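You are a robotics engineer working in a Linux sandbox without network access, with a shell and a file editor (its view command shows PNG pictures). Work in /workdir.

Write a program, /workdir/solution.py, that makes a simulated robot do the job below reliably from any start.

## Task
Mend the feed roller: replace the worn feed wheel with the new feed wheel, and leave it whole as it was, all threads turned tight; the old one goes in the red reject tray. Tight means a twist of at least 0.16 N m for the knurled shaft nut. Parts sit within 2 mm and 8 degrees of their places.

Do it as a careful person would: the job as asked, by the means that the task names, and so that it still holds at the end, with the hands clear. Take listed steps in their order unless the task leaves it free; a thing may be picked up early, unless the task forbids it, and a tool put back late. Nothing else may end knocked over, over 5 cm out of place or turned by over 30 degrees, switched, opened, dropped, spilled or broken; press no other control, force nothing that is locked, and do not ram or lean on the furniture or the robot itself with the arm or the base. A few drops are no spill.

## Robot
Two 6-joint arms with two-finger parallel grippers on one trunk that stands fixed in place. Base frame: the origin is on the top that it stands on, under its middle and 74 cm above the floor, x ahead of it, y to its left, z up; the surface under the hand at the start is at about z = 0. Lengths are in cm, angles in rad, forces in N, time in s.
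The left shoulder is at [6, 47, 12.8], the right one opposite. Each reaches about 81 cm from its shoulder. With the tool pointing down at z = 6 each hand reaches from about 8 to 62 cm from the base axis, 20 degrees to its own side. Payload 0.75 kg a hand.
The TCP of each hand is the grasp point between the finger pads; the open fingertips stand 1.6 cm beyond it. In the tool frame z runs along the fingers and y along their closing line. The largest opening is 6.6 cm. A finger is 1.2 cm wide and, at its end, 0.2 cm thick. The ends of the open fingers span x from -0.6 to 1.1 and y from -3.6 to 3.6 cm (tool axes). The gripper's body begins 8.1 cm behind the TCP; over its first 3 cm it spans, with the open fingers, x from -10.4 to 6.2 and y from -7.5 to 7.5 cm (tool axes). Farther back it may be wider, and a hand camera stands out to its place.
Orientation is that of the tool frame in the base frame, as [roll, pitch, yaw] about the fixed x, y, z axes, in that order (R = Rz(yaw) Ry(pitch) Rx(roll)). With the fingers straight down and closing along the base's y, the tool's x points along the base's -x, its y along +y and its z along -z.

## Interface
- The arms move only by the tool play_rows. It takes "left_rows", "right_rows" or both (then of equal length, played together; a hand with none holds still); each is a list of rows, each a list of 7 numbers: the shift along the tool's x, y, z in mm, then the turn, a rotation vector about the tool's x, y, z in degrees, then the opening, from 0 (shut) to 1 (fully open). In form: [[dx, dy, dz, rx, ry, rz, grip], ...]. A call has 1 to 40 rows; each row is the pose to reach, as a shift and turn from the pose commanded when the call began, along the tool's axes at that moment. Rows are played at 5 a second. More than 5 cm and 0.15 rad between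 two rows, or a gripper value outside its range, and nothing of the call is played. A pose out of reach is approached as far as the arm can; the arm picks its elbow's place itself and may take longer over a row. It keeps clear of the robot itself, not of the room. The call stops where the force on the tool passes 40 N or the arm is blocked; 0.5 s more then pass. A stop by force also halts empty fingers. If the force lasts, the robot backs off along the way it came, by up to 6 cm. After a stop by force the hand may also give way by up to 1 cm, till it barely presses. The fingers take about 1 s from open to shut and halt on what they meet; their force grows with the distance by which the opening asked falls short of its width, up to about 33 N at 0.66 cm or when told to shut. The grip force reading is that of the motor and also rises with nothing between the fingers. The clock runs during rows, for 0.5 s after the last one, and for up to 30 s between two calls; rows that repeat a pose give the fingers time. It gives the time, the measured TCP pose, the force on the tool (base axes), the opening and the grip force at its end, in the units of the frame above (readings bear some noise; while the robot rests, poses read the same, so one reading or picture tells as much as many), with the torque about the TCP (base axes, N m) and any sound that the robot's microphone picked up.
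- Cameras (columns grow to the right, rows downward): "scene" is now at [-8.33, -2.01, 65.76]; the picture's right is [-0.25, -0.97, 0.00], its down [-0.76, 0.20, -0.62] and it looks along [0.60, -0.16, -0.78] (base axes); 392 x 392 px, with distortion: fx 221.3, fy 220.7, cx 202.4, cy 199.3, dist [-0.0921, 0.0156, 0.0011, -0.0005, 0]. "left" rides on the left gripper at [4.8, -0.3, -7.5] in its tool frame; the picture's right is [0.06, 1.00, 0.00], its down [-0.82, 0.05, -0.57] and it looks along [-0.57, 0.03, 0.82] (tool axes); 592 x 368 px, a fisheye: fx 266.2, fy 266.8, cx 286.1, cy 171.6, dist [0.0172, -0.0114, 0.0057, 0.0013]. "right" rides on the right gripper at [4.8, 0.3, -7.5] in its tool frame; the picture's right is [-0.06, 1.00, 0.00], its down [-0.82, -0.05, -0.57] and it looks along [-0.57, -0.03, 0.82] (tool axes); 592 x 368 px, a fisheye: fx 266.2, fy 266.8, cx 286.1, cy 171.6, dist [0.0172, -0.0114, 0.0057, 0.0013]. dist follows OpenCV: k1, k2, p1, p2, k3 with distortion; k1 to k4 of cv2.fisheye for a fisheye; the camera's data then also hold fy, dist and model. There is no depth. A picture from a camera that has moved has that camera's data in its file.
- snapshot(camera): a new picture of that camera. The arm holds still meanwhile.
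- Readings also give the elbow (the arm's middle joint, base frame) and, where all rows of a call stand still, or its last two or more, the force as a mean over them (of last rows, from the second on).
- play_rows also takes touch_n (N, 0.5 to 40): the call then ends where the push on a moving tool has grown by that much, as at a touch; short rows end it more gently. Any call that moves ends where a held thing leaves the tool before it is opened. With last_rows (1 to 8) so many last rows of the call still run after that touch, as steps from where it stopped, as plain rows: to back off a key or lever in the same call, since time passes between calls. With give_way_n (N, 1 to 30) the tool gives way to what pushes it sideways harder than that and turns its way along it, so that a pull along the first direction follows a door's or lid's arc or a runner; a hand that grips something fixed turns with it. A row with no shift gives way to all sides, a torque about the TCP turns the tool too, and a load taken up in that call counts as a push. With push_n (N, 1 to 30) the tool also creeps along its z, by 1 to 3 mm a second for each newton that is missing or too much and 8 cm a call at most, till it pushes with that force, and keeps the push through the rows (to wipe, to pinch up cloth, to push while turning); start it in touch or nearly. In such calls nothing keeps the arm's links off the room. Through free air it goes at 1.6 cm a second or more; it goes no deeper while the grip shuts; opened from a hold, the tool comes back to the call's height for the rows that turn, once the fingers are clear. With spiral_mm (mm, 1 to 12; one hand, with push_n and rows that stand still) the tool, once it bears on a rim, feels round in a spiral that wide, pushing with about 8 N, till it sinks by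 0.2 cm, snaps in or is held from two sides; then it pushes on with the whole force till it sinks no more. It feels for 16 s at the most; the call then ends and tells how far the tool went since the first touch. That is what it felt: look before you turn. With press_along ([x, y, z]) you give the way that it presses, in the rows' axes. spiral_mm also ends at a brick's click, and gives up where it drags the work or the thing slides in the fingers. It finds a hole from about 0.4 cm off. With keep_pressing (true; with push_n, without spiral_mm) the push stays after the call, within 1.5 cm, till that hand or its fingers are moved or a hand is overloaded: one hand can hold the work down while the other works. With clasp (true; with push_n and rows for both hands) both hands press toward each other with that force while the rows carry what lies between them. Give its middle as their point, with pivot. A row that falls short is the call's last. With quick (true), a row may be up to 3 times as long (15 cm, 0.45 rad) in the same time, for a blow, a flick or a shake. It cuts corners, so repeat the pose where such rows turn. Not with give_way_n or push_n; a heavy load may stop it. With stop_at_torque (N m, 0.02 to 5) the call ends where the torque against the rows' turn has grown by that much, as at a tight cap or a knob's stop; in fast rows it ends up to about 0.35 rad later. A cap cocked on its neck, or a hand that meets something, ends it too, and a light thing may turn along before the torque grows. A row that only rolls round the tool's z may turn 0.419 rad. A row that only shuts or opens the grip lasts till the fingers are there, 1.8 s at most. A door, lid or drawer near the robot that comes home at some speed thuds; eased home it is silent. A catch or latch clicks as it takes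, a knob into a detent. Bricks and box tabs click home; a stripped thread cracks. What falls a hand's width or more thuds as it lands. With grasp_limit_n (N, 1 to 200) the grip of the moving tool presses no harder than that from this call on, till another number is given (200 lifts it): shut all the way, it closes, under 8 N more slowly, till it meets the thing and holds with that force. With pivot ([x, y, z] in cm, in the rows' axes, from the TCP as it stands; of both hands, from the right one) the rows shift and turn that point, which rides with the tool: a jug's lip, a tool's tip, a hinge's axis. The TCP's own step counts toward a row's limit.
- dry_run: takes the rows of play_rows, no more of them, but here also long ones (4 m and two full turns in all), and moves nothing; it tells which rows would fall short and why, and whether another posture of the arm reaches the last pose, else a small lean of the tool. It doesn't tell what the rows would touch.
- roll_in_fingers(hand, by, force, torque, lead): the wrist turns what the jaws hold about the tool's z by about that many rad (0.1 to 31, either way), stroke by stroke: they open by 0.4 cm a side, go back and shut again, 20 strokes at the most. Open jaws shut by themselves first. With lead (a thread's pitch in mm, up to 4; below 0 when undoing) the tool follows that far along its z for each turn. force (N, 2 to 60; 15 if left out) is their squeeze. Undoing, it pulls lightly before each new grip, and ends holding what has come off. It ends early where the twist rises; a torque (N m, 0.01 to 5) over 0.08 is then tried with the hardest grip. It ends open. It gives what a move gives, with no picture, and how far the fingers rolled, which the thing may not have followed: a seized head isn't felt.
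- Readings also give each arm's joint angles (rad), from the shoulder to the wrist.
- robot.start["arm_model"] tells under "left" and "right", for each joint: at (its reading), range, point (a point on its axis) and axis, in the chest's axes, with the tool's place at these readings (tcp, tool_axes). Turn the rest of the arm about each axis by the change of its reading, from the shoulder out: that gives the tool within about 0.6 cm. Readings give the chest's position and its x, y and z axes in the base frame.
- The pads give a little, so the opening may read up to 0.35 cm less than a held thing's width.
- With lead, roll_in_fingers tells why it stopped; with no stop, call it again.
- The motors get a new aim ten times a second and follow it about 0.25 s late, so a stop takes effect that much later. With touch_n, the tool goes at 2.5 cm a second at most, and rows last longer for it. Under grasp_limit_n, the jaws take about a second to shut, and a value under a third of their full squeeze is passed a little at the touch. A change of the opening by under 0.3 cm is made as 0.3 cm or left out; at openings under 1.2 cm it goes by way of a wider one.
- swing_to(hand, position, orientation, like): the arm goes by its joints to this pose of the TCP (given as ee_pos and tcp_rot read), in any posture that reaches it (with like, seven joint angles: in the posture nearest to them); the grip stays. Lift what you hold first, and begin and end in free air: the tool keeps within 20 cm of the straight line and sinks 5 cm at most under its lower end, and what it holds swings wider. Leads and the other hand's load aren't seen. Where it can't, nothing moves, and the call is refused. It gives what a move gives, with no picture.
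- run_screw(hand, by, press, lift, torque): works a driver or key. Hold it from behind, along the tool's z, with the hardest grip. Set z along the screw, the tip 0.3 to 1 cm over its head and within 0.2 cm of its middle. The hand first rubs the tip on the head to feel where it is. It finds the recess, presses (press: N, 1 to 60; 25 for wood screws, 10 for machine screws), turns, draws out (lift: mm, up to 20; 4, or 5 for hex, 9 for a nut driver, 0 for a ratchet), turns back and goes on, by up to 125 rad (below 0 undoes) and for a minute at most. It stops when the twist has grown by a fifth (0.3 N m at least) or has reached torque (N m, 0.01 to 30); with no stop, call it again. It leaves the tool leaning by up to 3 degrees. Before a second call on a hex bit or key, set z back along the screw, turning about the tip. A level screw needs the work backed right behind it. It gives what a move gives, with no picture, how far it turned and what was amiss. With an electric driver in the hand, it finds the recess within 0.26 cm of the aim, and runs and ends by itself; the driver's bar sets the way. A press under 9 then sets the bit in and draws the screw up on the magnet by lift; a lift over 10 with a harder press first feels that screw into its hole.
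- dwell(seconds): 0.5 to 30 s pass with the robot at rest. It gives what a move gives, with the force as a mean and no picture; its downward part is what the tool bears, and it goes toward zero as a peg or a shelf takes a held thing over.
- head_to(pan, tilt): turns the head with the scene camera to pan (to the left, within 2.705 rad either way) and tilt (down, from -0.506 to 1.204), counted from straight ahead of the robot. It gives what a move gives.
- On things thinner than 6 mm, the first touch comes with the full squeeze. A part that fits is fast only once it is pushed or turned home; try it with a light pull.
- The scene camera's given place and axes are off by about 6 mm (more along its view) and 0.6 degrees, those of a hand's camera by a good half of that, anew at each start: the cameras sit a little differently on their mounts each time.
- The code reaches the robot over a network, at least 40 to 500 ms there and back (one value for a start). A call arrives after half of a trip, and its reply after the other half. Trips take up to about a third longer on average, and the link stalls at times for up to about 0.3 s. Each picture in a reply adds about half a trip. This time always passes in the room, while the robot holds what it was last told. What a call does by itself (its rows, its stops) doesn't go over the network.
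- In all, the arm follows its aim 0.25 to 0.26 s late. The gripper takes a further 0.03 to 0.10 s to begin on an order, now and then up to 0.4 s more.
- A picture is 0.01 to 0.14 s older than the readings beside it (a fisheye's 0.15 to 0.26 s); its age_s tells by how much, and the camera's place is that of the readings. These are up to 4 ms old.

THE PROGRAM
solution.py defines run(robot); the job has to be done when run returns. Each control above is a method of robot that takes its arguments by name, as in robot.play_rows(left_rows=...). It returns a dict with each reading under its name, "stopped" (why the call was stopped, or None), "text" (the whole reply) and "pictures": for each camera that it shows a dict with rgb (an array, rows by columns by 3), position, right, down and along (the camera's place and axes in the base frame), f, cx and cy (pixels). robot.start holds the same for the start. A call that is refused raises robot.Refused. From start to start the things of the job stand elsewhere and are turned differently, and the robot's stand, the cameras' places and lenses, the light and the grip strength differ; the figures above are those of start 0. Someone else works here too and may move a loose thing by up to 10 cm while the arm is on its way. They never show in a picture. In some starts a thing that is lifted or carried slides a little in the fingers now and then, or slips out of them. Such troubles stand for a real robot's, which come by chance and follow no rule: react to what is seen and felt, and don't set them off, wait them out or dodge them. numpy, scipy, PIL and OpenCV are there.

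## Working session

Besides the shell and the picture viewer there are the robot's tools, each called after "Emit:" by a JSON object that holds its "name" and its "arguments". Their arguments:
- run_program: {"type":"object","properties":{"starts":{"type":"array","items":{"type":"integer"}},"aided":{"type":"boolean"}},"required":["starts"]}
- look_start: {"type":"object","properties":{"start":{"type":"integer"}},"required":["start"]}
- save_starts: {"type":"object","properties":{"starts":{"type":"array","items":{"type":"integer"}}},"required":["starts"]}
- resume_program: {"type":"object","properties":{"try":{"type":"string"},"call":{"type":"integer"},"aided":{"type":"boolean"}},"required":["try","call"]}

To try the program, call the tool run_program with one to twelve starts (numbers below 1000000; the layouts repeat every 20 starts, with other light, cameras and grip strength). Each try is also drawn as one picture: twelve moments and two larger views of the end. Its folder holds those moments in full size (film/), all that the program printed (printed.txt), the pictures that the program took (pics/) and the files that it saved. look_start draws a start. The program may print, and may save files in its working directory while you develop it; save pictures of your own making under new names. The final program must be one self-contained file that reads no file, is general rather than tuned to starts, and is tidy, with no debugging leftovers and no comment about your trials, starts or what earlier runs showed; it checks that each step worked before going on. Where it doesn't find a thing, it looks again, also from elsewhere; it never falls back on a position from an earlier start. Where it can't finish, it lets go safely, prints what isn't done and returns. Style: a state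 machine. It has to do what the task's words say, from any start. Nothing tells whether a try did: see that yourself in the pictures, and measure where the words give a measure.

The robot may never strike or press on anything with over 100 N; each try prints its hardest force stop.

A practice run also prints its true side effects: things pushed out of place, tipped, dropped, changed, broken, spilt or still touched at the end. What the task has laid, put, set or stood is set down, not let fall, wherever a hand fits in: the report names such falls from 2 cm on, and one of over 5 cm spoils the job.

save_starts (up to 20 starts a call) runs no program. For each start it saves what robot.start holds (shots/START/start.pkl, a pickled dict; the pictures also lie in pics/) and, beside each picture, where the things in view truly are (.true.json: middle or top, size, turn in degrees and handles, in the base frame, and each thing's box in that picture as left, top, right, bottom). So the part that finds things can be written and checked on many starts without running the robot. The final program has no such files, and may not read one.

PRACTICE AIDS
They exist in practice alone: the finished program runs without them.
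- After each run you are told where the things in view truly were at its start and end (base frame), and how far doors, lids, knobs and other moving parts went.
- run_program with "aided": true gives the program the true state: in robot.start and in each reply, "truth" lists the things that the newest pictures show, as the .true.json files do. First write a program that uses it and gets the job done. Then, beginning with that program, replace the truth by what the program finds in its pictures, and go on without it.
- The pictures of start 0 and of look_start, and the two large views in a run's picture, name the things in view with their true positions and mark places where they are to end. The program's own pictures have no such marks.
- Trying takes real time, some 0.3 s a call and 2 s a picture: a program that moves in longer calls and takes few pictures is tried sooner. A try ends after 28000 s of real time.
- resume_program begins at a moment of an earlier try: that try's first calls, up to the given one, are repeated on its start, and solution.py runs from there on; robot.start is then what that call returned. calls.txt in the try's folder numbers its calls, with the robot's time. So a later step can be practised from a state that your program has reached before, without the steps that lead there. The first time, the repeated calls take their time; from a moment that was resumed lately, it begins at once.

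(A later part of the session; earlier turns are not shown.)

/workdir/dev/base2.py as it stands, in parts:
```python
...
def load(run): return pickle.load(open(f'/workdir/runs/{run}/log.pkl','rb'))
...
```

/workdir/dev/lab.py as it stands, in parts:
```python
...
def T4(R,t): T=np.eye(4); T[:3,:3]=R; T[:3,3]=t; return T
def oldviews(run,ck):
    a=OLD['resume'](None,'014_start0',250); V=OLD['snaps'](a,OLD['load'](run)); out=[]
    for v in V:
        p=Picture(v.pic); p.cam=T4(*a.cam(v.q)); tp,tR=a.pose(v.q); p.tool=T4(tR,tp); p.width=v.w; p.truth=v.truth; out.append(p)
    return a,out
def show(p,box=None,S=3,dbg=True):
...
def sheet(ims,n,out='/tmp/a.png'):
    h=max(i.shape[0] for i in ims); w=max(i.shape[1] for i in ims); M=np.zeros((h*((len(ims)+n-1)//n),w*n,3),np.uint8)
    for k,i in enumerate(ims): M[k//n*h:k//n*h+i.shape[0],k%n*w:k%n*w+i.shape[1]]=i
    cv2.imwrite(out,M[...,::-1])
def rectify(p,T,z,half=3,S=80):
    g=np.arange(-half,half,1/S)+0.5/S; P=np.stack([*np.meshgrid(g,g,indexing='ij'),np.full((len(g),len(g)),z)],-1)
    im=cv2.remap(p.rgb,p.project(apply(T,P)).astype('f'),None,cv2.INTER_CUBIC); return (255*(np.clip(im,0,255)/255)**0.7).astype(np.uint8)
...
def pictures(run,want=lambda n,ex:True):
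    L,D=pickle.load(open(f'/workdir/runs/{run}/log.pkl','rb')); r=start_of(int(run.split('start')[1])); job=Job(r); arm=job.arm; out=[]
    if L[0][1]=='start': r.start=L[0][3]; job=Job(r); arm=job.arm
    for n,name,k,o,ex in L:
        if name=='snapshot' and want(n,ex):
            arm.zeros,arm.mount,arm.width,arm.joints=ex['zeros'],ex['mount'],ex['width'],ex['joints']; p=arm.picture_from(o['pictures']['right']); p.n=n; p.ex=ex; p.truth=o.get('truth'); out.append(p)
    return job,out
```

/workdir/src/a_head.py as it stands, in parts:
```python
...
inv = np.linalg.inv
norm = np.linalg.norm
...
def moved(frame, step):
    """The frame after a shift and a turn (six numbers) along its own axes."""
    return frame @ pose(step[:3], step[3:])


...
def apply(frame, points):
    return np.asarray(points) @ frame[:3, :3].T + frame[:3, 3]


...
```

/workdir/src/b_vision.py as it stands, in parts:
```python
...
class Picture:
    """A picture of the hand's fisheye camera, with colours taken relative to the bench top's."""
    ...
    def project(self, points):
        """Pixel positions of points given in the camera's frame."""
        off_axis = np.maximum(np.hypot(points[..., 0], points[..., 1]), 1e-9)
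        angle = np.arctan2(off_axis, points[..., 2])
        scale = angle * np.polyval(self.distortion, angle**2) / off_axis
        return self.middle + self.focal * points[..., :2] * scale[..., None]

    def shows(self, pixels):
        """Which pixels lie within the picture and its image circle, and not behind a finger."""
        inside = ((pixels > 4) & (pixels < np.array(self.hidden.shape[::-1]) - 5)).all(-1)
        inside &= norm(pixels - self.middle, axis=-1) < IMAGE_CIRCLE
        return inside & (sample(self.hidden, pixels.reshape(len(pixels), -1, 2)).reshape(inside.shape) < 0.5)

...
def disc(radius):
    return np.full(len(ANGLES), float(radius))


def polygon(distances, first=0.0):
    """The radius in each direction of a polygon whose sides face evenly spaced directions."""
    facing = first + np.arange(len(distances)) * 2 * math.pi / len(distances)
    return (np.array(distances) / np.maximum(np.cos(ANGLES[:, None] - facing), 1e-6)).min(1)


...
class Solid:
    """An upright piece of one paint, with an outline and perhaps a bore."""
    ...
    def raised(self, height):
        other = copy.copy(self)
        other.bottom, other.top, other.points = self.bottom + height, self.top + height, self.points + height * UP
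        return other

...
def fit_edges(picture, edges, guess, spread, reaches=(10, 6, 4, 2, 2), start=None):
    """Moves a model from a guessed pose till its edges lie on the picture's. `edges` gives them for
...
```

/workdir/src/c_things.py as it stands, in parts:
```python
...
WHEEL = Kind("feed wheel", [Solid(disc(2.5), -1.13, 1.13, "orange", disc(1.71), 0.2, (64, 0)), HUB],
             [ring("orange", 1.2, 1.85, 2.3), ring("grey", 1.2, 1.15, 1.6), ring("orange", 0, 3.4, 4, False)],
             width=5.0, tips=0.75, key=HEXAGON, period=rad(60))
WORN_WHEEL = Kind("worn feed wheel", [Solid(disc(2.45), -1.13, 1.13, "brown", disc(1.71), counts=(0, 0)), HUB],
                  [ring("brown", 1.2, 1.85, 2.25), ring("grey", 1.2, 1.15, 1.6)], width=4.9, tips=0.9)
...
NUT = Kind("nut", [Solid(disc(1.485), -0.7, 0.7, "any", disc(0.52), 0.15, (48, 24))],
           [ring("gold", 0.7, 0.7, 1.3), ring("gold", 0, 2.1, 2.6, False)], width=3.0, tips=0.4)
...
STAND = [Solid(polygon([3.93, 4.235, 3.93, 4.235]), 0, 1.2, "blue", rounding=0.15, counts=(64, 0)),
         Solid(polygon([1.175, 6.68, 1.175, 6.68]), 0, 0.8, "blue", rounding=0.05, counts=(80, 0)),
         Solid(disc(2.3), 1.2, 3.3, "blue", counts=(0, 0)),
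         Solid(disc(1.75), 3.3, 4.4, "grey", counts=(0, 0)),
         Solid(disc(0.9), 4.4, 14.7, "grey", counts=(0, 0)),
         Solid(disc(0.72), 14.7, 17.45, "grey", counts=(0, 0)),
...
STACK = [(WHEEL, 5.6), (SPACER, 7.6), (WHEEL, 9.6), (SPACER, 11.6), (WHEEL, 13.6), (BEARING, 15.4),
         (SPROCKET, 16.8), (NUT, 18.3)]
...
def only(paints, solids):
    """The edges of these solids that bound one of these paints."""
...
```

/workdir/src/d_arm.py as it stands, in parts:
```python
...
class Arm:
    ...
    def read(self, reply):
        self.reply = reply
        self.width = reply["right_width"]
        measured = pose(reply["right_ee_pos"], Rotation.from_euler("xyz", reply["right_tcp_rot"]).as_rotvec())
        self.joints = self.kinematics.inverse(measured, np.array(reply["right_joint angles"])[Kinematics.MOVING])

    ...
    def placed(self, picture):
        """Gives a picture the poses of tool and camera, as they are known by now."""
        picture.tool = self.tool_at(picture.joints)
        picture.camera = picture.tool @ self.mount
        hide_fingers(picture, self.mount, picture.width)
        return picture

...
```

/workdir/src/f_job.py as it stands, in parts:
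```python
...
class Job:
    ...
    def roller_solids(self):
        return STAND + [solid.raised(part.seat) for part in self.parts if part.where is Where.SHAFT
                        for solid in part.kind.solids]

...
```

```bash
cd /workdir; sed -n 322,352p src/f_job.py; cat runs/015_start0/printed.txt | cut -c1-220; ls runs runs/015_start0 | head -60
```

```text
    def unscrew(self):
        """Undoes the nut stroke by stroke, till it follows a light pull."""
        arm, height, stroke = self.arm, self.part.seat, 5.0
        self.travel(shifted(self.nut_grasp(height, -stroke / 2), 2.5 * UP), opening=self.opening_for(NUT))
        for strokes in range(1, 13):
            self.move(self.nut_grasp(height, -stroke / 2), stride=0.6)
            arm.settle()
            if not self.close_on(self.on_shaft(height)):
                raise Stuck("the nut could not be gripped")
            arm.roll(-stroke, rate=0.3)
            dev('stroke', strokes)
            height += PITCH * stroke / (2 * math.pi)
            if height - NUT.half > SHAFT_TOP - 0.35:
                before = arm.tool
                self.move(shifted(arm.tool_at(arm.goal), 0.6 * UP), stride=0.15)
                dev('pull', (arm.tool - before)[:3, 3])
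                if arm.tool[2, 3] - before[2, 3] > 0.4:
                    self.move(shifted(arm.tool_at(arm.goal), 1.5 * UP), stride=0.5)
                    return State.PARK
                self.move(shifted(arm.tool_at(arm.goal), -0.6 * UP))
            self.release(Where.SHAFT)
            arm.roll(stroke, rate=0.4)
        raise Stuck("the nut did not come off")

    def take_off(self):
        """Lifts the topmost part off the shaft."""
        part, kind = self.part, self.part.kind
        place = self.on_shaft(part.seat)
        grasp = self.grasp_at(kind, place, self.arm.kinematics.bearing(place[:3, 3]) - rad(40))
        self.travel(shifted(grasp, (SHAFT_TOP + TIP + 1.5 - grasp[2, 3]) * UP), opening=self.opening_for(kind))
== 0 FIND_ROLLER  t=0.0 real=0
== 12 CALIBRATE  t=21.9 real=26
15 sight 0.82 95 tip [-0.11 -0.51 -0.2 ]
18 sight 0.62 103 tip [-0.12  0.11 -0.12]
21 sight 0.60 77 tip [ 0.1  -0.09 -0.02]
24 sight 0.69 104 tip [-0.13  0.16  0.06]
28 sight 0.66 144 tip [-0.03 -0.01 -0.02]
31 sight 0.66 82 tip [-0.17  0.02  0.18]
34 sight 0.75 100 tip [-0.09 -0.03  0.22]
34 orange [np.float32(0.72966224), np.float32(0.06871773), np.float32(0.9702346)] 
== 34 SURVEY  t=68.2 real=61
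   cal [0.001, 0.005, -0.006, -0.037, 0.017, -0.035, 0.095, 0.008, -0.415, -0.008, 0.005, 0.003, 0.961, -1.363, 0.021]
34 lying feed wheel 0.99 94 [-8.43 -7.01  1.18] yaw 20.8 tilt [-0.02 -0.  ]  err [-0.13  0.09 -0.02] yawerr 0.8 ttilt 0
34 lying reject tray 0.94 17 [10.45 16.45  1.64] yaw -179.1 tilt [-0.02  0.  ]  err [-0.55  2.45  0.14] yawerr 0.0 ttilt 0
34 lying reject tray 0.91 21 [10.65 13.7   1.45] yaw 0.3 tilt [0.01 0.  ]  err [-0.35 -0.3  -0.05] yawerr 0.0 ttilt 0
34 lying reject tray 0.10 4 [12.51 16.74  1.51] yaw -105.2 tilt [0. 0.]  err [1.51 2.74 0.01] yawerr 0.0 ttilt 0
34 lying reject tray 0.68 13 [10.56 19.26  1.48] yaw 1.0 tilt [0.01 0.  ]  err [-0.44  5.26 -0.02] yawerr 0.0 ttilt 0
34 lying reject tray 0.90 37 [10.56 14.01  1.37] yaw -180.0 tilt [0.01 0.08]  err [-0.44  0.01 -0.13] yawerr 0.0 ttilt 0
34 lying reject tray 0.35 16 [10.46 18.43  1.48] yaw 0.2 tilt [0.01 0.01]  err [-0.54  4.43 -0.02] yawerr 0.0 ttilt 0
34 lying reject tray 0.14 11 [12.48 13.52  1.47] yaw 27.3 tilt [0.   0.02]  err [ 1.48 -0.48 -0.03] yawerr 0.0 ttilt 0
34 lying reject tray 0.11 7 [ 8.13 16.73  1.49] yaw 73.3 tilt [-0.01 -0.  ]  err [-2.87  2.73 -0.01] yawerr 0.0 ttilt 0
34 survey [ 31.24 -21.89   1.18] [50.31 -0.94  1.37] 
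== 34 CHOOSE  t=68.2 real=66
== 34 UNSCREW nut t=68.2 real=66
42 stroke 1 part [ 0.14  0.   18.43] yaw -74.5 F [-2.6, -2.6, 5.7] Mz -0.06 w 2.85   err [0.14 0.   0.03] yawerr 0.0 ttilt 0
53 stroke 2 part [ 0.15 -0.02 18.5 ] yaw -74.2 F [-1.2, -0.8, 6.6] Mz 0.0 w 2.88   err [ 0.15 -0.02 -0.  ] yawerr 0.0 ttilt 0
64 stroke 3 part [ 0.13 -0.02 18.65] yaw -74.6 F [1.6, -0.7, -0.2] Mz -0.03 w 2.88   err [ 0.13 -0.02  0.05] yawerr 0.0 ttilt 0
71 stroke 4 part [ 0.13 -0.02 18.72] yaw -74.3 F [0.3, -1.0, 4.7] Mz -0.02 w 2.85   err [ 0.13 -0.02 -0.08] yawerr 0.0 ttilt 0
72 pull [0.02 0.01 0.02] part [ 0.14 -0.02 18.74] yaw -73.4 F [-2.8, -4.4, -8.5] Mz 0.02 w 2.85   err [ 0.14 -0.02 -0.06] yawerr 0.0 ttilt 0
79 stroke 5 part [ 0.12 -0.02 18.9 ] yaw -74.2 F [2.0, 0.1, 1.5] Mz -0.03 w 2.88   err [ 0.12 -0.02 -0.  ] yawerr 0.0 ttilt 0
80 pull [-0.01 -0.    0.01] part [ 0.1  -0.02 18.91] yaw -73.9 F [-0.5, -2.1, -9.3] Mz -0.04 w 2.88   err [ 0.1  -0.02  0.01] yawerr 0.0 ttilt 0
89 stroke 6 part [ 0.17 -0.02 19.03] yaw -74.2 F [-0.7, -0.5, 0.4] Mz -0.05 w 2.82   err [ 0.17 -0.02  0.03] yawerr 0.0 ttilt 0
90 pull [0.01 0.01 0.01] part [ 0.17 -0.01 19.04] yaw -73.9 F [-2.4, -2.8, -6.9] Mz -0.03 w 2.82   err [ 0.17 -0.01  0.04] yawerr 0.0 ttilt 0
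99 stroke 7 part [ 0.1  -0.01 19.07] yaw -74.3 F [0.2, -1.4, 1.8] Mz -0.05 w 2.91   err [ 0.1  -0.01 -0.03] yawerr 0.0 ttilt 1
100 pull [-0.1   0.01  0.23] part [-0.01 -0.01 19.3 ] yaw -73.8 F [-3.9, -4.4, -3.2] Mz -0.02 w 2.91   err [ 0.19 -0.01 -0.  ] yawerr 0.0 ttilt 1
108 stroke 8 part [ 0.1  -0.07 19.18] yaw -74.3 F [0.2, 0.6, 2.6] Mz 0.01 w 2.82   err [ 0.1  -0.07  0.08] yawerr 0.0 ttilt 0
109 pull [-0.06 -0.06  0.5 ] part [ 0.04 -0.13 19.68] yaw -73.9 F [-4.0, -3.2, -3.2] Mz -0.05 w 2.82   err [ 0.14 -0.03  0.08] yawerr 0.0 ttilt 0
== 110 PARK nut t=199.6 real=159
113 hold nut 0.87 41 [-8.23  9.58  7.71] yaw -141.5 tilt [ 0.34 -1.48] H [-0.14  0.01  1.42] err [ 0.17 -0.02 -0.09] yawerr 0.0 ttilt 1
115 set [0.05 0.02 0.01] part [-8.17  9.41  0.71] yaw -141.4 F [0.8, 0.5, -0.2] Mz -0.01 w 2.82 stopped in row 7 (right hand): the force on the tool changed  err [ 0.13 -0.09  0.01] yawerr 0.0 ttilt 2
119 lying nut 0.56 30 [-8.16  9.51  0.65] yaw -141.4 tilt [-0.    0.01]  err [ 0.14  0.01 -0.05] yawerr 0.0 ttilt 0
== 119 CHOOSE nut t=214.0 real=173
== 119 TAKE_OFF sprocket t=214.0 real=173
129 hold sprocket 0.71 70 [ 0.1  -0.07 16.73] yaw 2.2 tilt [ 0.59 -0.21] H [0.24 0.   1.47] err [ 0.1  -0.07 -0.07] yawerr 2.2 ttilt 0
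== 130 PARK sprocket t=231.8 real=184
134 hold sprocket 0.09 8 [-12.79   1.66   8.26] yaw 106.7 tilt [0.27 0.26] H [ 0.31 -0.12  1.36] err [ 0.11 -0.04  7.46] yawerr 27.7 ttilt 0
Traceback (most recent call last):
  File "solution.py", line 1336, in run
    (EXPERIMENT or Job.run)(job)
    ~~~~~~~~~~~~~~~~~~~~~~~^^^^^
  File "solution.py", line 842, in run
    self.state = self.step()
                 ~~~~~~~~~^^
  File "solution.py", line 1333, in step
    return inner(self)
  File "solution.py", line 845, in step
    return getattr(self, self.state.name.lower())()
           ~~~~~~~~~~~~~~~~~~~~~~~~~~~~~~~~~~~~~~^^
  File "solution.py", line 1174, in park
    self.set_down(self.carrying(place))
    ~~~~~~~~~~~~~^^^^^^^^^^^^^^^^^^^^^^
  File "solution.py", line 1163, in set_down
    self.move(shifted(tool, 1.2 * UP), stride=1.2)
    ~~~~~~~~~^^^^^^^^^^^^^^^^^^^^^^^^^^^^^^^^^^^^^
  File "solution.py", line 932, in move
    self.check_held()
    ~~~~~~~~~~~~~~~^^
  File "solution.py", line 937, in check_held
    raise Slipped
sol.Slipped

runs:
002_start0
003_start1
004_start0
004_start12
004_start5
005_start0
006_start0
007_start0
008_start0
009_start0
010_start0
011_start0
012_start0
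013_start0
014_start0
015_start0

runs/015_start0:
bench.png
calls.txt
ck_0.pkl
ck_110.pkl
ck_119.pkl
ck_12.pkl
ck_130.pkl
ck_34.pkl
film
film.png
log.pkl
pics
printed.txt
solution.py
```

View /workdir/start0/pics/000_scene.png

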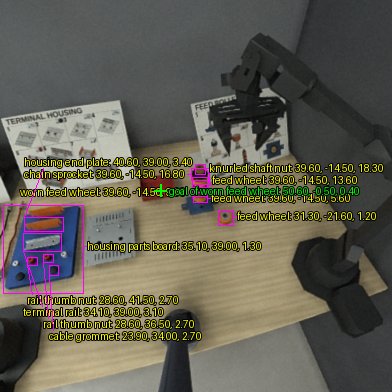

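```bash
cd /workdir; python3 - <<'E'
import json,glob
for f in glob.glob('shots/0/pics/*right*.true.json')+glob.glob('shots/0/pics/*scene*.true.json'):
    print(f)
    for t in json.load(open(f)): print({k:v for k,v in t.items() if k!='box'})
E
cat dev/lg.py; cat dev/ba1.py | head -50
```

```text
shots/0/pics/000_right.true.json
import sys,pickle
L,D=pickle.load(open(f'/workdir/runs/{sys.argv[1]}/log.pkl','rb')); a,b=int(sys.argv[2]),int(sys.argv[3]); key=sys.argv[4] if len(sys.argv)>4 else None
for n,name,k,o,ex in L:
    if a<=n<=b:
        tr=[(t['centre'],t['yaw'],t['tilt']) for t in o.get('truth',[]) if key and key in t['name'] and 'centre' in t]
        print(n,name,len(k.get('right_rows',[])),{x:y for x,y in k.items() if x not in('right_rows','camera','seconds')},o.get('time'),o.get('right_ee_pos'),o.get('right_wrist_force'),o.get('right_moment'),o.get('right_width'),o.get('right_finger_force'),(o.get('stopped') or '')[:200],{x:y for x,y in o.items() if not x.startswith(('left','right','chest','head','time','text','truth','pictures','stopped'))} or '',tr or '')
import sys; sys.path.insert(0,'/workdir/dev')
from vis import *
import pickle,time
np.set_printoptions(precision=3,suppress=True,linewidth=220)
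G=dict(px=4.0,py=4.0,ph=1.2,pr=0.1,ew=1.2,el=6.7,eh=0.5,wr=2.5,wrho=0.12,nr=1.5,n0=17.6,n1=19,w0=0.0,w1=0.0,f=0,fy=0,cx=0,cy=0,k1=0)
SIG=dict(px=.3,py=.3,ph=.3,pr=0.05,ew=.3,el=.3,eh=.2,wr=0.05,wrho=0.1,nr=0.05,n0=0.02,n1=0.02,w0=0.1,w1=0.1,f=3,fy=3,cx=3,cy=3,k1=0.02)
def model(g):
    return [Prism(rect(-g['px'],g['px'],-g['py'],g['py']),0,g['ph'],'blue',g['pr']),Prism(rect(-g['ew'],g['ew'],-g['el'],g['el']),0,g['eh'],'blue',0.05,n=14),Cyl(2.3,1.2,3.3,'blue',0.1,use=False),Cyl(1.75,3.3,4.4,'grey',use=False),
 Cyl(g['wr'],4.4+g['w0'],6.8+g['w1'],'orange',g['wrho']),Cyl(1.5,6.8,8.4,'black',use=False),Cyl(2.45,8.4,10.8,'brown',use=False),Cyl(1.5,10.8,12.4,'black',use=False),Cyl(g['wr'],12.4+g['w0'],14.8+g['w1'],'orange',g['wrho']),
 Cyl(1.75,14.8,16,'grey',use=False),Cyl(2.85,16,16.4,'black',use=False),Cyl(1.5,16,17.6,'black',use=False),Cyl(g['nr'],g['n0'],g['n1'],'gold',0.05)]
def intr(p,g):
    q=dict(p); 
    for k in('f','fy','cx','cy'): q[k]=p[k]+g[k]
    q['dist']=p['dist']+[g['k1'],0,0,0]; return q
for run in sys.argv[1:]:
    V=[]
    L=pickle.load(open(f'runs/{run}/log.pkl','rb'))
    for n,k,o in L:
        if 'right_ee_pos' in o: last=o
        if 'right' in o['pictures'] and n!='start':
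            p=o['pictures']['right']; R,t=campose(p); V.append(dict(v=View(p),pic=p,read=(R,t),pose=(R,t-[39.6,-14.5,0]),o=last))
    if '5' in run[4:]: V=V[:24]
    g=dict(G); keys=list(G)
    for it in range(5):
        S=model(g); A=np.diag([1/SIG[k]**2 for k in keys]); b=np.array([(G[k]-g[k])/SIG[k]**2 for k in keys]); med=[]
        Sd=[]
        for k in keys: g2=dict(g); g2[k]+=1e-3; Sd.append((model(g2),g2))
        for w in V:
            w['v'].pic=intr(w['pic'],g)
            w['pose'],inf=fit(w['v'],S,w['pose'],np.diag([1,1,1,300,300,300.]),(24,16,10,6,3,2,2) if it==0 else (2,2)); w['inf']=inf
            m=np.median(abs(inf['res'])); med.append(m); w['ok']=m<0.5 and len(inf['res'])>50
            if not w['ok']: continue
            P,M,ok,idx=outline(S,w['pose'][1]); s=inf['sel']; X,uv,n=image_edges(w['v'].pic,w['pose'],P[s],M[s]); r=((inf['e']-uv)*n).sum(1)
            J=pose_jac(w['v'].pic,X,uv,n); Jg=[]
            for S2,g2 in Sd:
                P2=outline(S2,w['pose'][1])[0]
                if len(P2)!=len(P): Jg.append(0*r); continue
                Jg.append(((projc(intr(w['pic'],g2),(P2[s]-w['pose'][1])@w['pose'][0])-uv)*n).sum(1)/1e-3)
            Jg=np.array(Jg).T; wt=1/(1+(r/0.6)**2)**2/0.5**2; Hi=np.linalg.inv(J.T@(J*wt[:,None])+1e-3*np.eye(6)); B=Jg.T@(J*wt[:,None])
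            A+=Jg.T@(Jg*wt[:,None])-B@Hi@B.T; b+=Jg.T@(wt*r)-B@Hi@J.T@(wt*r)
        x=np.linalg.solve(A,b)
        for k,d in zip(keys,x): g[k]+=d
    print(run,np.median(med),sum(w['ok'] for w in V),{k:round(float(v),3) for k,v in g.items()})
    print('   sd',np.sqrt(np.diag(np.linalg.inv(A))))
    pickle.dump([dict(read=w['read'],pose=w['pose'],H=w['inf']['H'],o=w['o'],ok=w['ok']) for w in V],open(f'/tmp/poses_{run}.pkl','wb'))Traceback (most recent call last):
  File "<stdin>", line 4, in <module>
AttributeError: 'str' object has no attribute 'items'
```

View /workdir/runs/015_start0/film.png

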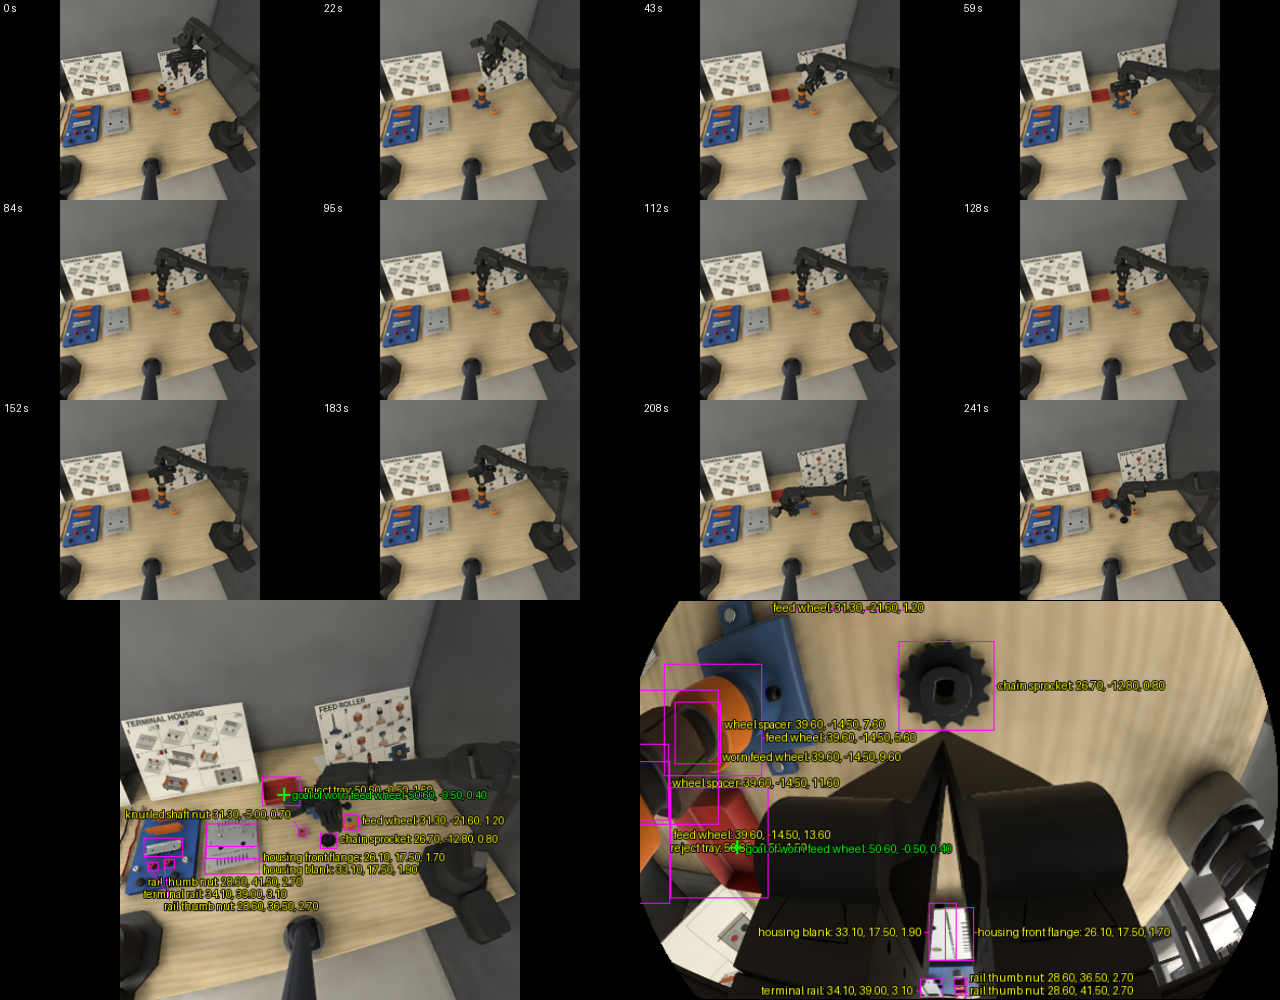

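```bash
cd /workdir; cat > dev/ba2.py <<'E'
exec(open('/workdir/dev/lab.py').read())
G=dict(px=3.93,py=4.39,ph=1.2,pr=0.15,ex=1.175,ey=6.68,eh=0.8,wr=2.5,wh=1.13,wro=0.2,nr=1.485,nh=0.7,nro=0.15,nb=0.52,hub=1.71,f=0.0)
SIG=dict(px=.2,py=.2,ph=.2,pr=0.1,ex=.2,ey=.2,eh=.2,wr=0.03,wh=0.1,wro=0.1,nr=0.05,nh=0.05,nro=0.1,nb=0.1,hub=0.1,f=0.01)
def model(g,present):
    S=[Solid(polygon([g['px'],g['py']]*2),0,g['ph'],'blue',rounding=g['pr'],counts=(96,0)),Solid(polygon([g['ex'],g['ey']]*2),0,g['eh'],'blue',rounding=0.05,counts=(100,0))]+STAND[2:]
    W=[Solid(disc(g['wr']),-g['wh'],g['wh'],'orange',disc(g['hub']),g['wro'],(64,0)),Solid(disc(g['hub']),-1.2,1.2,'any',counts=(40,0))]
    N=[Solid(disc(g['nr']),-g['nh'],g['nh'],'any',disc(g['nb']),g['nro'],(48,24))]
    for (k,h),on in zip(STACK,present):
        if on: S+=[s.raised(h) for s in (WORN_WHEEL.solids if h==9.6 else W if k is WHEEL else N if k is NUT else k.solids)]
    return S
def pts(S,eye,sel=None):
    P,T,I,R=(np.concatenate([getattr(s,n) for s in S]) for n in('points','tangents','inward','radius'))
    return P,T,I,R
job,V=pictures('015_start0',lambda n,ex:n<=34)
for p in V: p.guess=inv(p.camera)@V[-1].ex['roller']; p.present=[1]*8
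for run in ('013_start0','014_start0'):
    a,O=oldviews(run,None)
    for p in O:
        tr={(t['name'],round(t['centre'][2],1)) for t in p.truth if 'centre' in t and abs(t['centre'][0]-39.6)<0.2 and abs(t['centre'][1]+14.5)<0.2}
        p.names=tr
    print(run,len(O),[len(p.names) for p in O])
pickle.dump(None,open('/tmp/x','wb'))
E
python3 dev/ba2.py; cat dev/base2.py; sed -n 1,103p dev/core0.py | grep -n "def " 
```

```text
013_start0 17 [8, 7, 7, 7, 7, 7, 6, 6, 6, 6, 6, 6, 5, 5, 5, 5, 5]
014_start0 17 [5, 5, 4, 4, 4, 4, 3, 3, 3, 3, 2, 2, 2, 2, 2, 2, 2]
import sys,pickle,types
sys.path.insert(0,'/workdir/dev')
src=''.join(l for f in ('kin','cam','vis','core0','tail') for l in open(f'/workdir/dev/{f}.py') if not l.startswith(('from kin','from cam')))
exec(src,globals())
def load(run): return pickle.load(open(f'/workdir/runs/{run}/log.pkl','rb'))
def snaps(a,log):
    out=[]; 
    for n,k,o in log:
        if 'right_ee_pos' in o: a.take(o)
        if n=='snapshot':
            pic=o['pictures']['right']; R,t=campose(pic); R=R@a.Rm.T; v=View(pic); v.q=a.K.ik(t-R@a.tm,R,a.q); v.truth=o.get('truth'); v.w=a.last['right_width']; out.append(v)
    return out
6:def down(yaw=0.0,pitch=0.0):
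8:def rvec(R): return Rot.from_matrix(R).as_rotvec()
14:    def __init__(s,robot):
19:    def take(s,o):
22:    def call(s,name,**k):
26:    def pose(s,q=None): return s.K.fk((s.q if q is None else q)+s.x[:6])
27:    def ik(s,p,R,q): return s.K.ik(p,R,q+s.x[:6])-s.x[:6]
28:    def cam(s,q,x=None):
30:    def play(s,qs,g=None,**k):
37:    def resync(s): s.cp,s.cR=s.rp,s.rR; s.qc=s.q.copy(); s.qd=s.q.copy(); s.dir=np.zeros(6); s.bias[:]=0
38:    def go(s,p,R,g=None,step=2.5,astep=0.11,hold=0,**k):
49:    def settle(s,p,R,tol=0.07,n=6,verbose=False):
59:    def rest(s):
63:    def snap(s):
66:    def rel(s,pose,x=None):
68:    def centre(s): return np.array([s.c0[0]+s.x[12],s.c0[1]+s.x[13],0])
69:    def sight(s,v,solids):
74:        def res(x): return np.r_[np.concatenate([L@diff(s.rel(s.cam(q,x),x),P) for q,P,L in s.views]),x[:6]/np.array([.01,.015,.015,.04,.04,.04]),x[6:9]/0.35,x[9:12]/0.008,x[12:14]/1,x[14]/0.1]
77:    def say(s,tag=''):
79:    def ck(s):
81:    def truth(s,*names):
84:    def roll(s,da,dz=0,rate=0.3,px=0.25,**k):
91:    def at(s,p,R): return np.array(p)-R@[0.25,0,0],R
92:    def brief(s,tag='',name=None):
95:    def grip(s,g,n=2,**k):
97:    def save(s): pickle.dump(s.log,open('log.pkl','wb'))
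98:def calibrate(a):
102:def resume(robot,run,n):
```

```bash
cd /workdir; cat > dev/ba2.py <<'E'
exec(open('/workdir/dev/lab.py').read())
G=dict(px=3.93,py=4.39,ph=1.2,pr=0.15,ex=1.175,ey=6.68,eh=0.8,wr=2.5,wh=1.13,wro=0.2,nr=1.485,nh=0.7,nro=0.15,nb=0.52,hub=1.71,w1=0,f=0.0)
SIG=dict(px=.2,py=.2,ph=.2,pr=0.1,ex=.2,ey=.2,eh=.2,wr=0.03,wh=0.1,wro=0.1,nr=0.05,nh=0.05,nro=0.1,nb=0.1,hub=0.1,w1=0.001,f=0.01)
def model(g,present):
    S=[Solid(polygon([g['px'],g['py']]*2),0,g['ph'],'blue',rounding=g['pr'],counts=(96,0)),Solid(polygon([g['ex'],g['ey']]*2),0,g['eh'],'blue',rounding=0.05,counts=(100,0))]+STAND[2:]
    W=[Solid(disc(g['wr']),-g['wh'],g['wh'],'orange',disc(g['hub']),g['wro'],(64,0)),Solid(disc(g['hub']),-1.2,1.2,'any',counts=(40,0))]
    N=[Solid(disc(g['nr']),-g['nh'],g['nh'],'any',disc(g['nb']),g['nro'],(48,24))]
    for (k,h),on in zip(STACK,present):
        if on: S+=[s.raised(h+(g['w1'] if h==13.6 else 0)) for s in (WORN_WHEEL.solids if h==9.6 else W if k is WHEEL else N if k is NUT else k.solids)]
    return S
def match(P,Q):
    d=norm(P[:,None]-Q[None],axis=-1); j=d.argmin(1); return Q[j],d.min(1)
V=[]
for run in sys.argv[1:]:
    job,U=pictures(run,lambda n,ex:ex['state'] in('FIND_ROLLER','CALIBRATE'))
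    for p in U:
        job.arm.zeros,job.arm.mount=U[-1].ex['zeros'],U[-1].ex['mount']; job.arm.placed(p)
        p.pose=inv(p.camera)@U[-1].ex['roller']; p.present=[1]*8; p.f0=p.focal.copy(); V.append(p)
g=dict(G); keys=list(G); PA=("blue","orange","any")
for it in range(5):
    A=np.diag([1/SIG[k]**2 for k in keys]); b=np.array([(G[k]-g[k])/SIG[k]**2 for k in keys]); S=model(g,[1]*8); sup=[]
    Sd=[]
    for k in keys: g2=dict(g); g2[k]+=2e-3; Sd.append((model(g2,[1]*8),g2))
    for p in V:
        p.focal=p.f0*(1+g['f'])
        fit=fit_edges(p,only(PA,S),p.pose,(1,1,1,.05,.05,.05),(6,4,2,2) if it==0 else (2,2)); p.pose=fit.pose; sup.append(round(fit.support,2))
        if fit.support<0.5 or fit.count<50: continue
        fit=fit_edges(p,only(PA,S),p.pose,(1,1,1,.05,.05,.05),(2,))
        eye=inv(p.pose)[:3,3]; P,N,pa=only(PA,S)(eye); ok=p.shows(p.project(apply(p.pose,P))); P=P[ok]
        px,ac,d,found,close=p.debug
        if len(P)!=len(px): continue
        J=np.stack([((p.project(apply(moved(p.pose,1e-4*e),P))-px)*ac).sum(1)/1e-4 for e in np.eye(6)],1); Jg=[]
        for S2,g2 in Sd:
            Q,dd=match(P,only(PA,S2)(eye)[0]); p.focal=p.f0*(1+g2['f'])
            Jg.append(np.where(dd<0.006,((p.project(apply(p.pose,Q))-px)*ac).sum(1)/2e-3,0))
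        p.focal=p.f0*(1+g['f']); Jg=np.array(Jg).T; r=d
        wt=found/(1+(r/0.6)**2)**2/0.5**2; Hi=inv(J.T@(J*wt[:,None])+1e-3*np.eye(6)); B=Jg.T@(J*wt[:,None])
        A+=Jg.T@(Jg*wt[:,None])-B@Hi@B.T; b+=Jg.T@(wt*r)-B@Hi@J.T@(wt*r)
    x=np.linalg.solve(A,b)
    for k,d in zip(keys,x): g[k]+=d
    print([float(s) for s in sup],{k:round(float(v),3) for k,v in g.items()})
print('   sd',np.sqrt(np.diag(inv(A))))
sheet([show(p,(100,0,492,300),2) for p in V[4:10]],2)
E
python3 dev/ba2.py 015_start0
```

```text
[0.82, 0.78, 0.64, 0.87, 0.88, 0.73, 0.84, 0.83, 0.87, 0.89, 0.88] {'px': 3.917, 'py': 4.393, 'ph': 1.212, 'pr': 0.184, 'ex': 1.178, 'ey': 6.642, 'eh': 0.801, 'wr': 2.491, 'wh': 1.093, 'wro': 0.181, 'nr': 1.489, 'nh': 0.721, 'nro': 0.163, 'nb': 0.517, 'hub': 1.679, 'w1': 0.0, 'f': 0.007}
[0.83, 0.81, 0.68, 0.84, 0.88, 0.79, 0.84, 0.86, 0.88, 0.91, 0.92] {'px': 3.9, 'py': 4.386, 'ph': 1.209, 'pr': 0.194, 'ex': 1.175, 'ey': 6.609, 'eh': 0.801, 'wr': 2.48, 'wh': 1.063, 'wro': 0.174, 'nr': 1.489, 'nh': 0.721, 'nro': 0.168, 'nb': 0.511, 'hub': 1.674, 'w1': 0.0, 'f': 0.012}
[0.85, 0.86, 0.68, 0.84, 0.86, 0.82, 0.84, 0.88, 0.9, 0.92, 0.93] {'px': 3.891, 'py': 4.381, 'ph': 1.212, 'pr': 0.195, 'ex': 1.175, 'ey': 6.59, 'eh': 0.81, 'wr': 2.475, 'wh': 1.061, 'wro': 0.188, 'nr': 1.49, 'nh': 0.722, 'nro': 0.176, 'nb': 0.509, 'hub': 1.679, 'w1': 0.0, 'f': 0.015}
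[0.85, 0.87, 0.68, 0.85, 0.85, 0.83, 0.83, 0.87, 0.9, 0.91, 0.93] {'px': 3.889, 'py': 4.383, 'ph': 1.212, 'pr': 0.194, 'ex': 1.175, 'ey': 6.587, 'eh': 0.818, 'wr': 2.477, 'wh': 1.061, 'wro': 0.196, 'nr': 1.494, 'nh': 0.728, 'nro': 0.19, 'nb': 0.512, 'hub': 1.674, 'w1': 0.0, 'f': 0.016}
[0.85, 0.85, 0.68, 0.85, 0.84, 0.84, 0.85, 0.85, 0.9, 0.9, 0.93] {'px': 3.889, 'py': 4.384, 'ph': 1.215, 'pr': 0.199, 'ex': 1.175, 'ey': 6.586, 'eh': 0.823, 'wr': 2.478, 'wh': 1.061, 'wro': 0.202, 'nr': 1.497, 'nh': 0.73, 'nro': 0.198, 'nb': 0.513, 'hub': 1.71, 'w1': 0.0, 'f': 0.016}
   sd [0.013 0.014 0.051 0.045 0.2   0.021 0.032 0.008 0.049 0.063 0.006 0.021 0.03  0.013 0.1   0.001 0.006]
```

```bash
cd /workdir; sed -i 's/w1=0.001,f=0.01)/w1=0.001,f=0.0002)/' dev/ba2.py; python3 dev/ba2.py 015_start0 | tail -2; python3 dev/ba1.py 005_start0 004_start12 2>&1 | tail -5
```

```text
[0.85, 0.83, 0.68, 0.85, 0.85, 0.81, 0.83, 0.86, 0.9, 0.9, 0.93] {'px': 3.913, 'py': 4.412, 'ph': 1.245, 'pr': 0.211, 'ex': 1.175, 'ey': 6.629, 'eh': 0.844, 'wr': 2.481, 'wh': 1.061, 'wro': 0.207, 'nr': 1.5, 'nh': 0.738, 'nro': 0.207, 'nb': 0.523, 'hub': 1.652, 'w1': 0.0, 'f': 0.0}
   sd [0.009 0.009 0.05  0.046 0.2   0.012 0.03  0.008 0.049 0.063 0.006 0.02  0.03  0.013 0.052 0.001 0.   ]
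005_start0 0.18506094363903577 16 {'px': 3.928, 'py': 4.314, 'ph': 1.198, 'pr': 0.135, 'ew': 1.17, 'el': 6.668, 'eh': 0.778, 'wr': 2.52, 'wrho': 0.188, 'nr': 1.502, 'n0': 17.613, 'n1': 18.983, 'w0': 0.065, 'w1': -0.018, 'f': 0.961, 'fy': 0.809, 'cx': -1.437, 'cy': 2.262, 'k1': 0.004}
   sd [0.018 0.024 0.06  0.038 0.01  0.029 0.05  0.011 0.069 0.008 0.015 0.016 0.053 0.097 1.389 1.409 2.071 2.532 0.005]
004_start12 0.17779800064206666 32 {'px': 3.923, 'py': 4.231, 'ph': 1.215, 'pr': 0.148, 'ew': 1.171, 'el': 6.676, 'eh': 0.801, 'wr': 2.501, 'wrho': 0.21, 'nr': 1.497, 'n0': 17.595, 'n1': 18.977, 'w0': 0.011, 'w1': -0.098, 'f': 0.607, 'fy': 1.157, 'cx': -3.368, 'cy': 6.406, 'k1': 0.005}
   sd [0.011 0.016 0.028 0.027 0.008 0.015 0.023 0.006 0.02  0.005 0.012 0.013 0.018 0.015 0.946 0.94  1.257 2.109 0.003]
```

View /tmp/a.png

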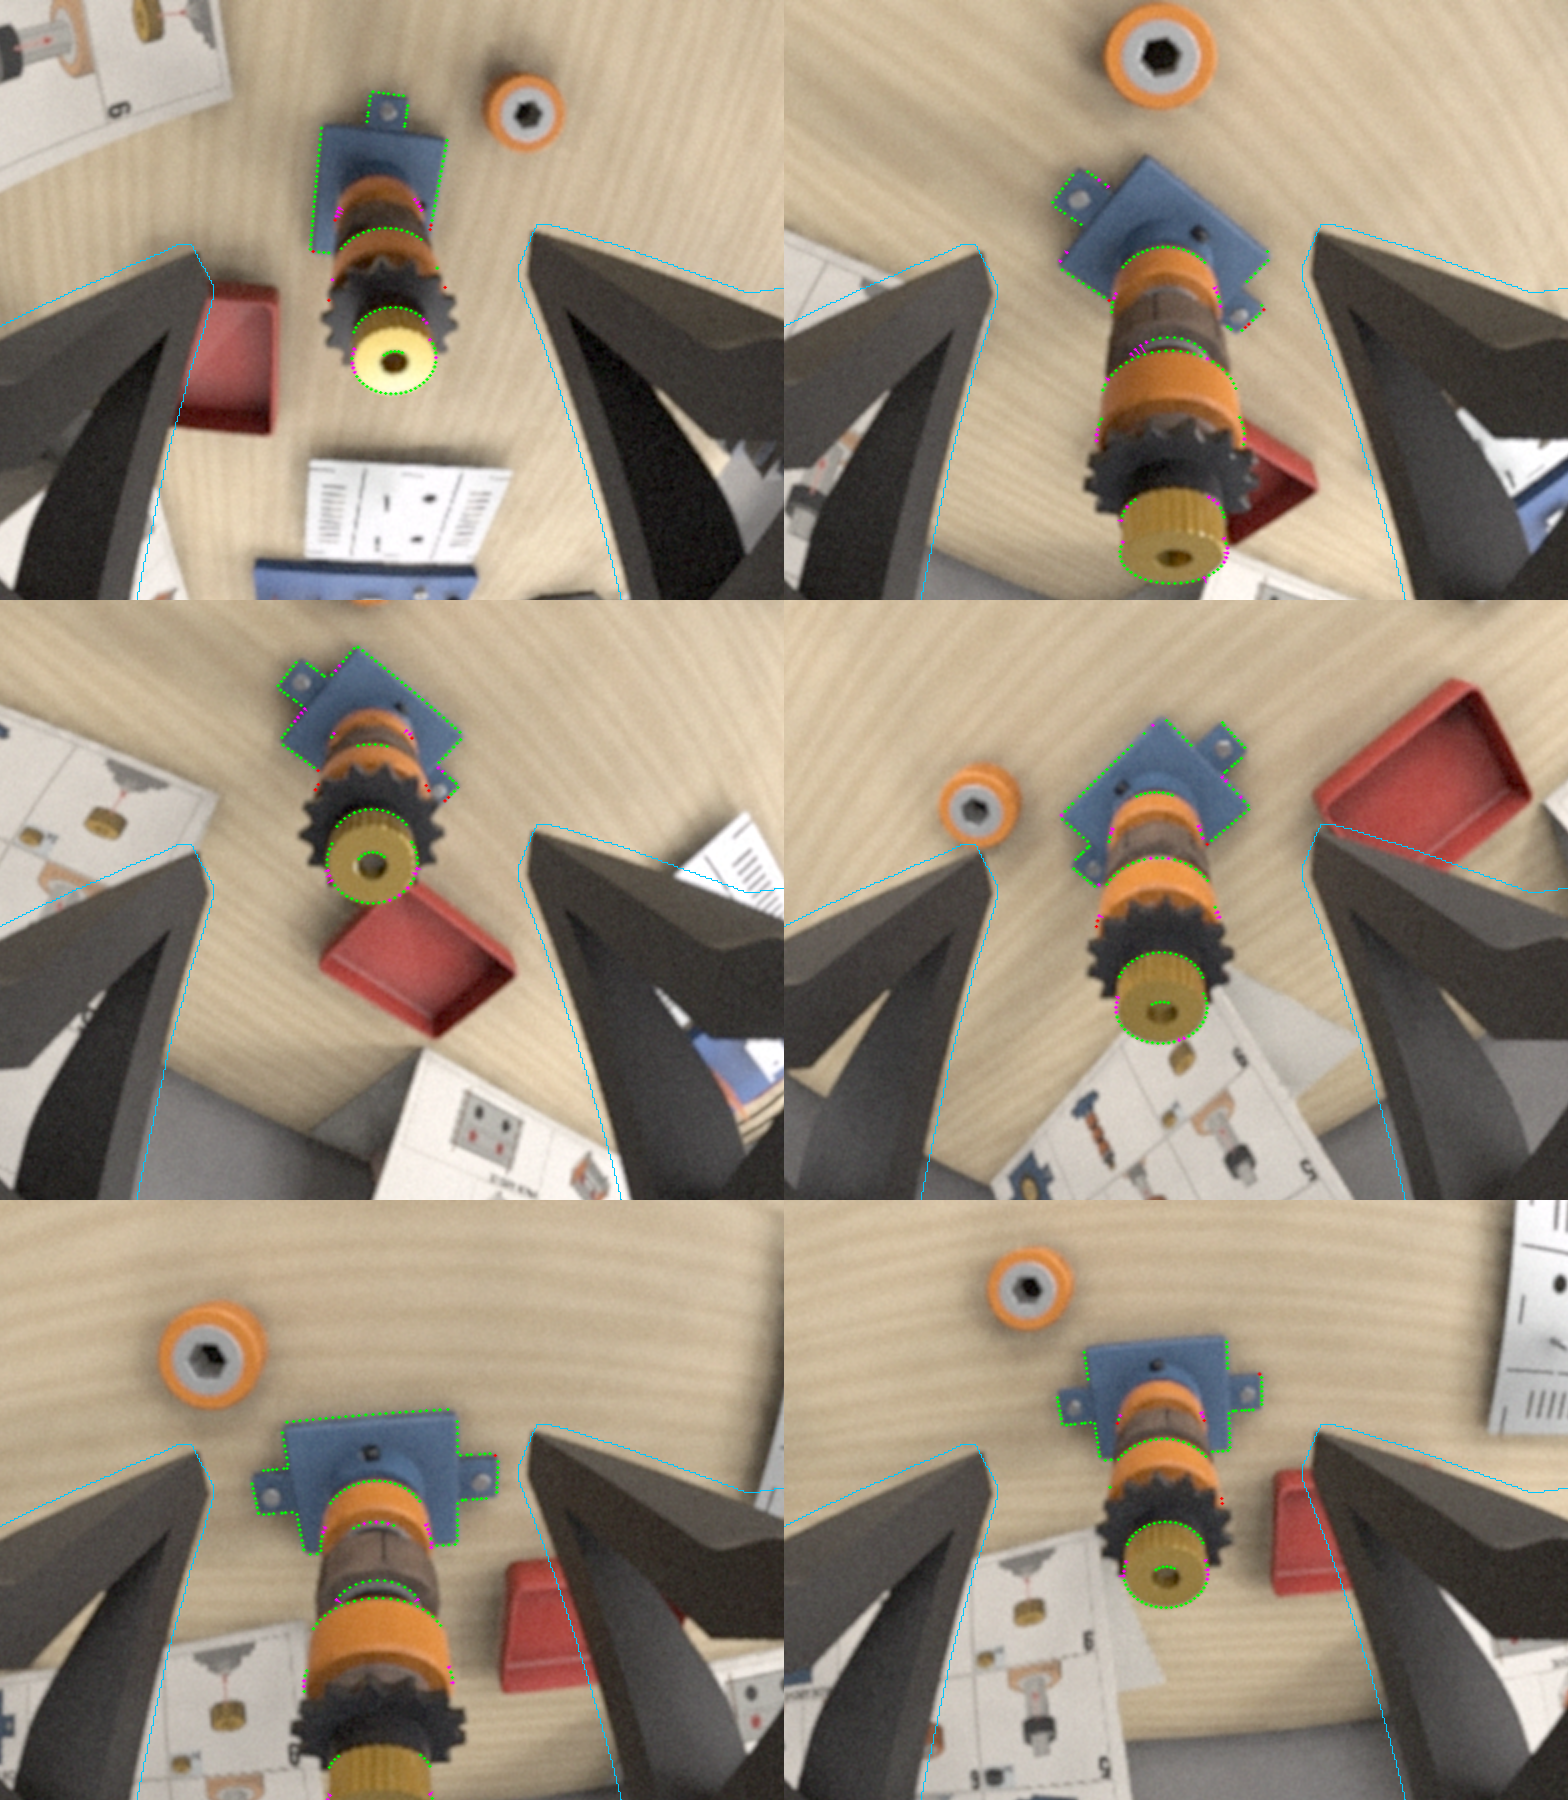

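```bash
cd /workdir; cat > /tmp/t.py <<'E'
exec(open('/workdir/dev/lab.py').read())
job,U=pictures('015_start0',lambda n,ex:n<=34)
ims=[]
def grid(im,half,S):
    for v in (-4.4,4.4): 
        k=int((v+half)*S); im[::6,k]=(255,0,0)
    for v in (-3.92,3.92):
        k=int((v+half)*S); im[k,::6]=(255,0,0)
    return im
for p in U[5:9]:
    job.arm.zeros,job.arm.mount=U[-1].ex['zeros'],U[-1].ex['mount']; job.arm.placed(p)
    f=fit_edges(p,only(("blue","orange","any"),job.roller_solids()),inv(p.camera)@U[-1].ex['roller'],(1,1,1,.05,.05,.05),(6,4,2,2))
    ims.append(grid(rectify(p,f.pose,1.2,8,32),8,32))
L=pickle.load(open('runs/004_start12/log.pkl','rb')); P=pickle.load(open('/tmp/poses_004_start12.pkl','rb'))
pics=[o['pictures']['right'] for n,k,o in L if 'right' in o['pictures'] and n!='start']
for i in (3,10,17,24,28):
    p=Picture(pics[i]); T=inv(T4(*P[i]['pose'])); ims.append(grid(rectify(p,T,1.2,8,32),8,32))
sheet(ims,3)
E
python3 /tmp/t.py
```

```text
(no output)
```

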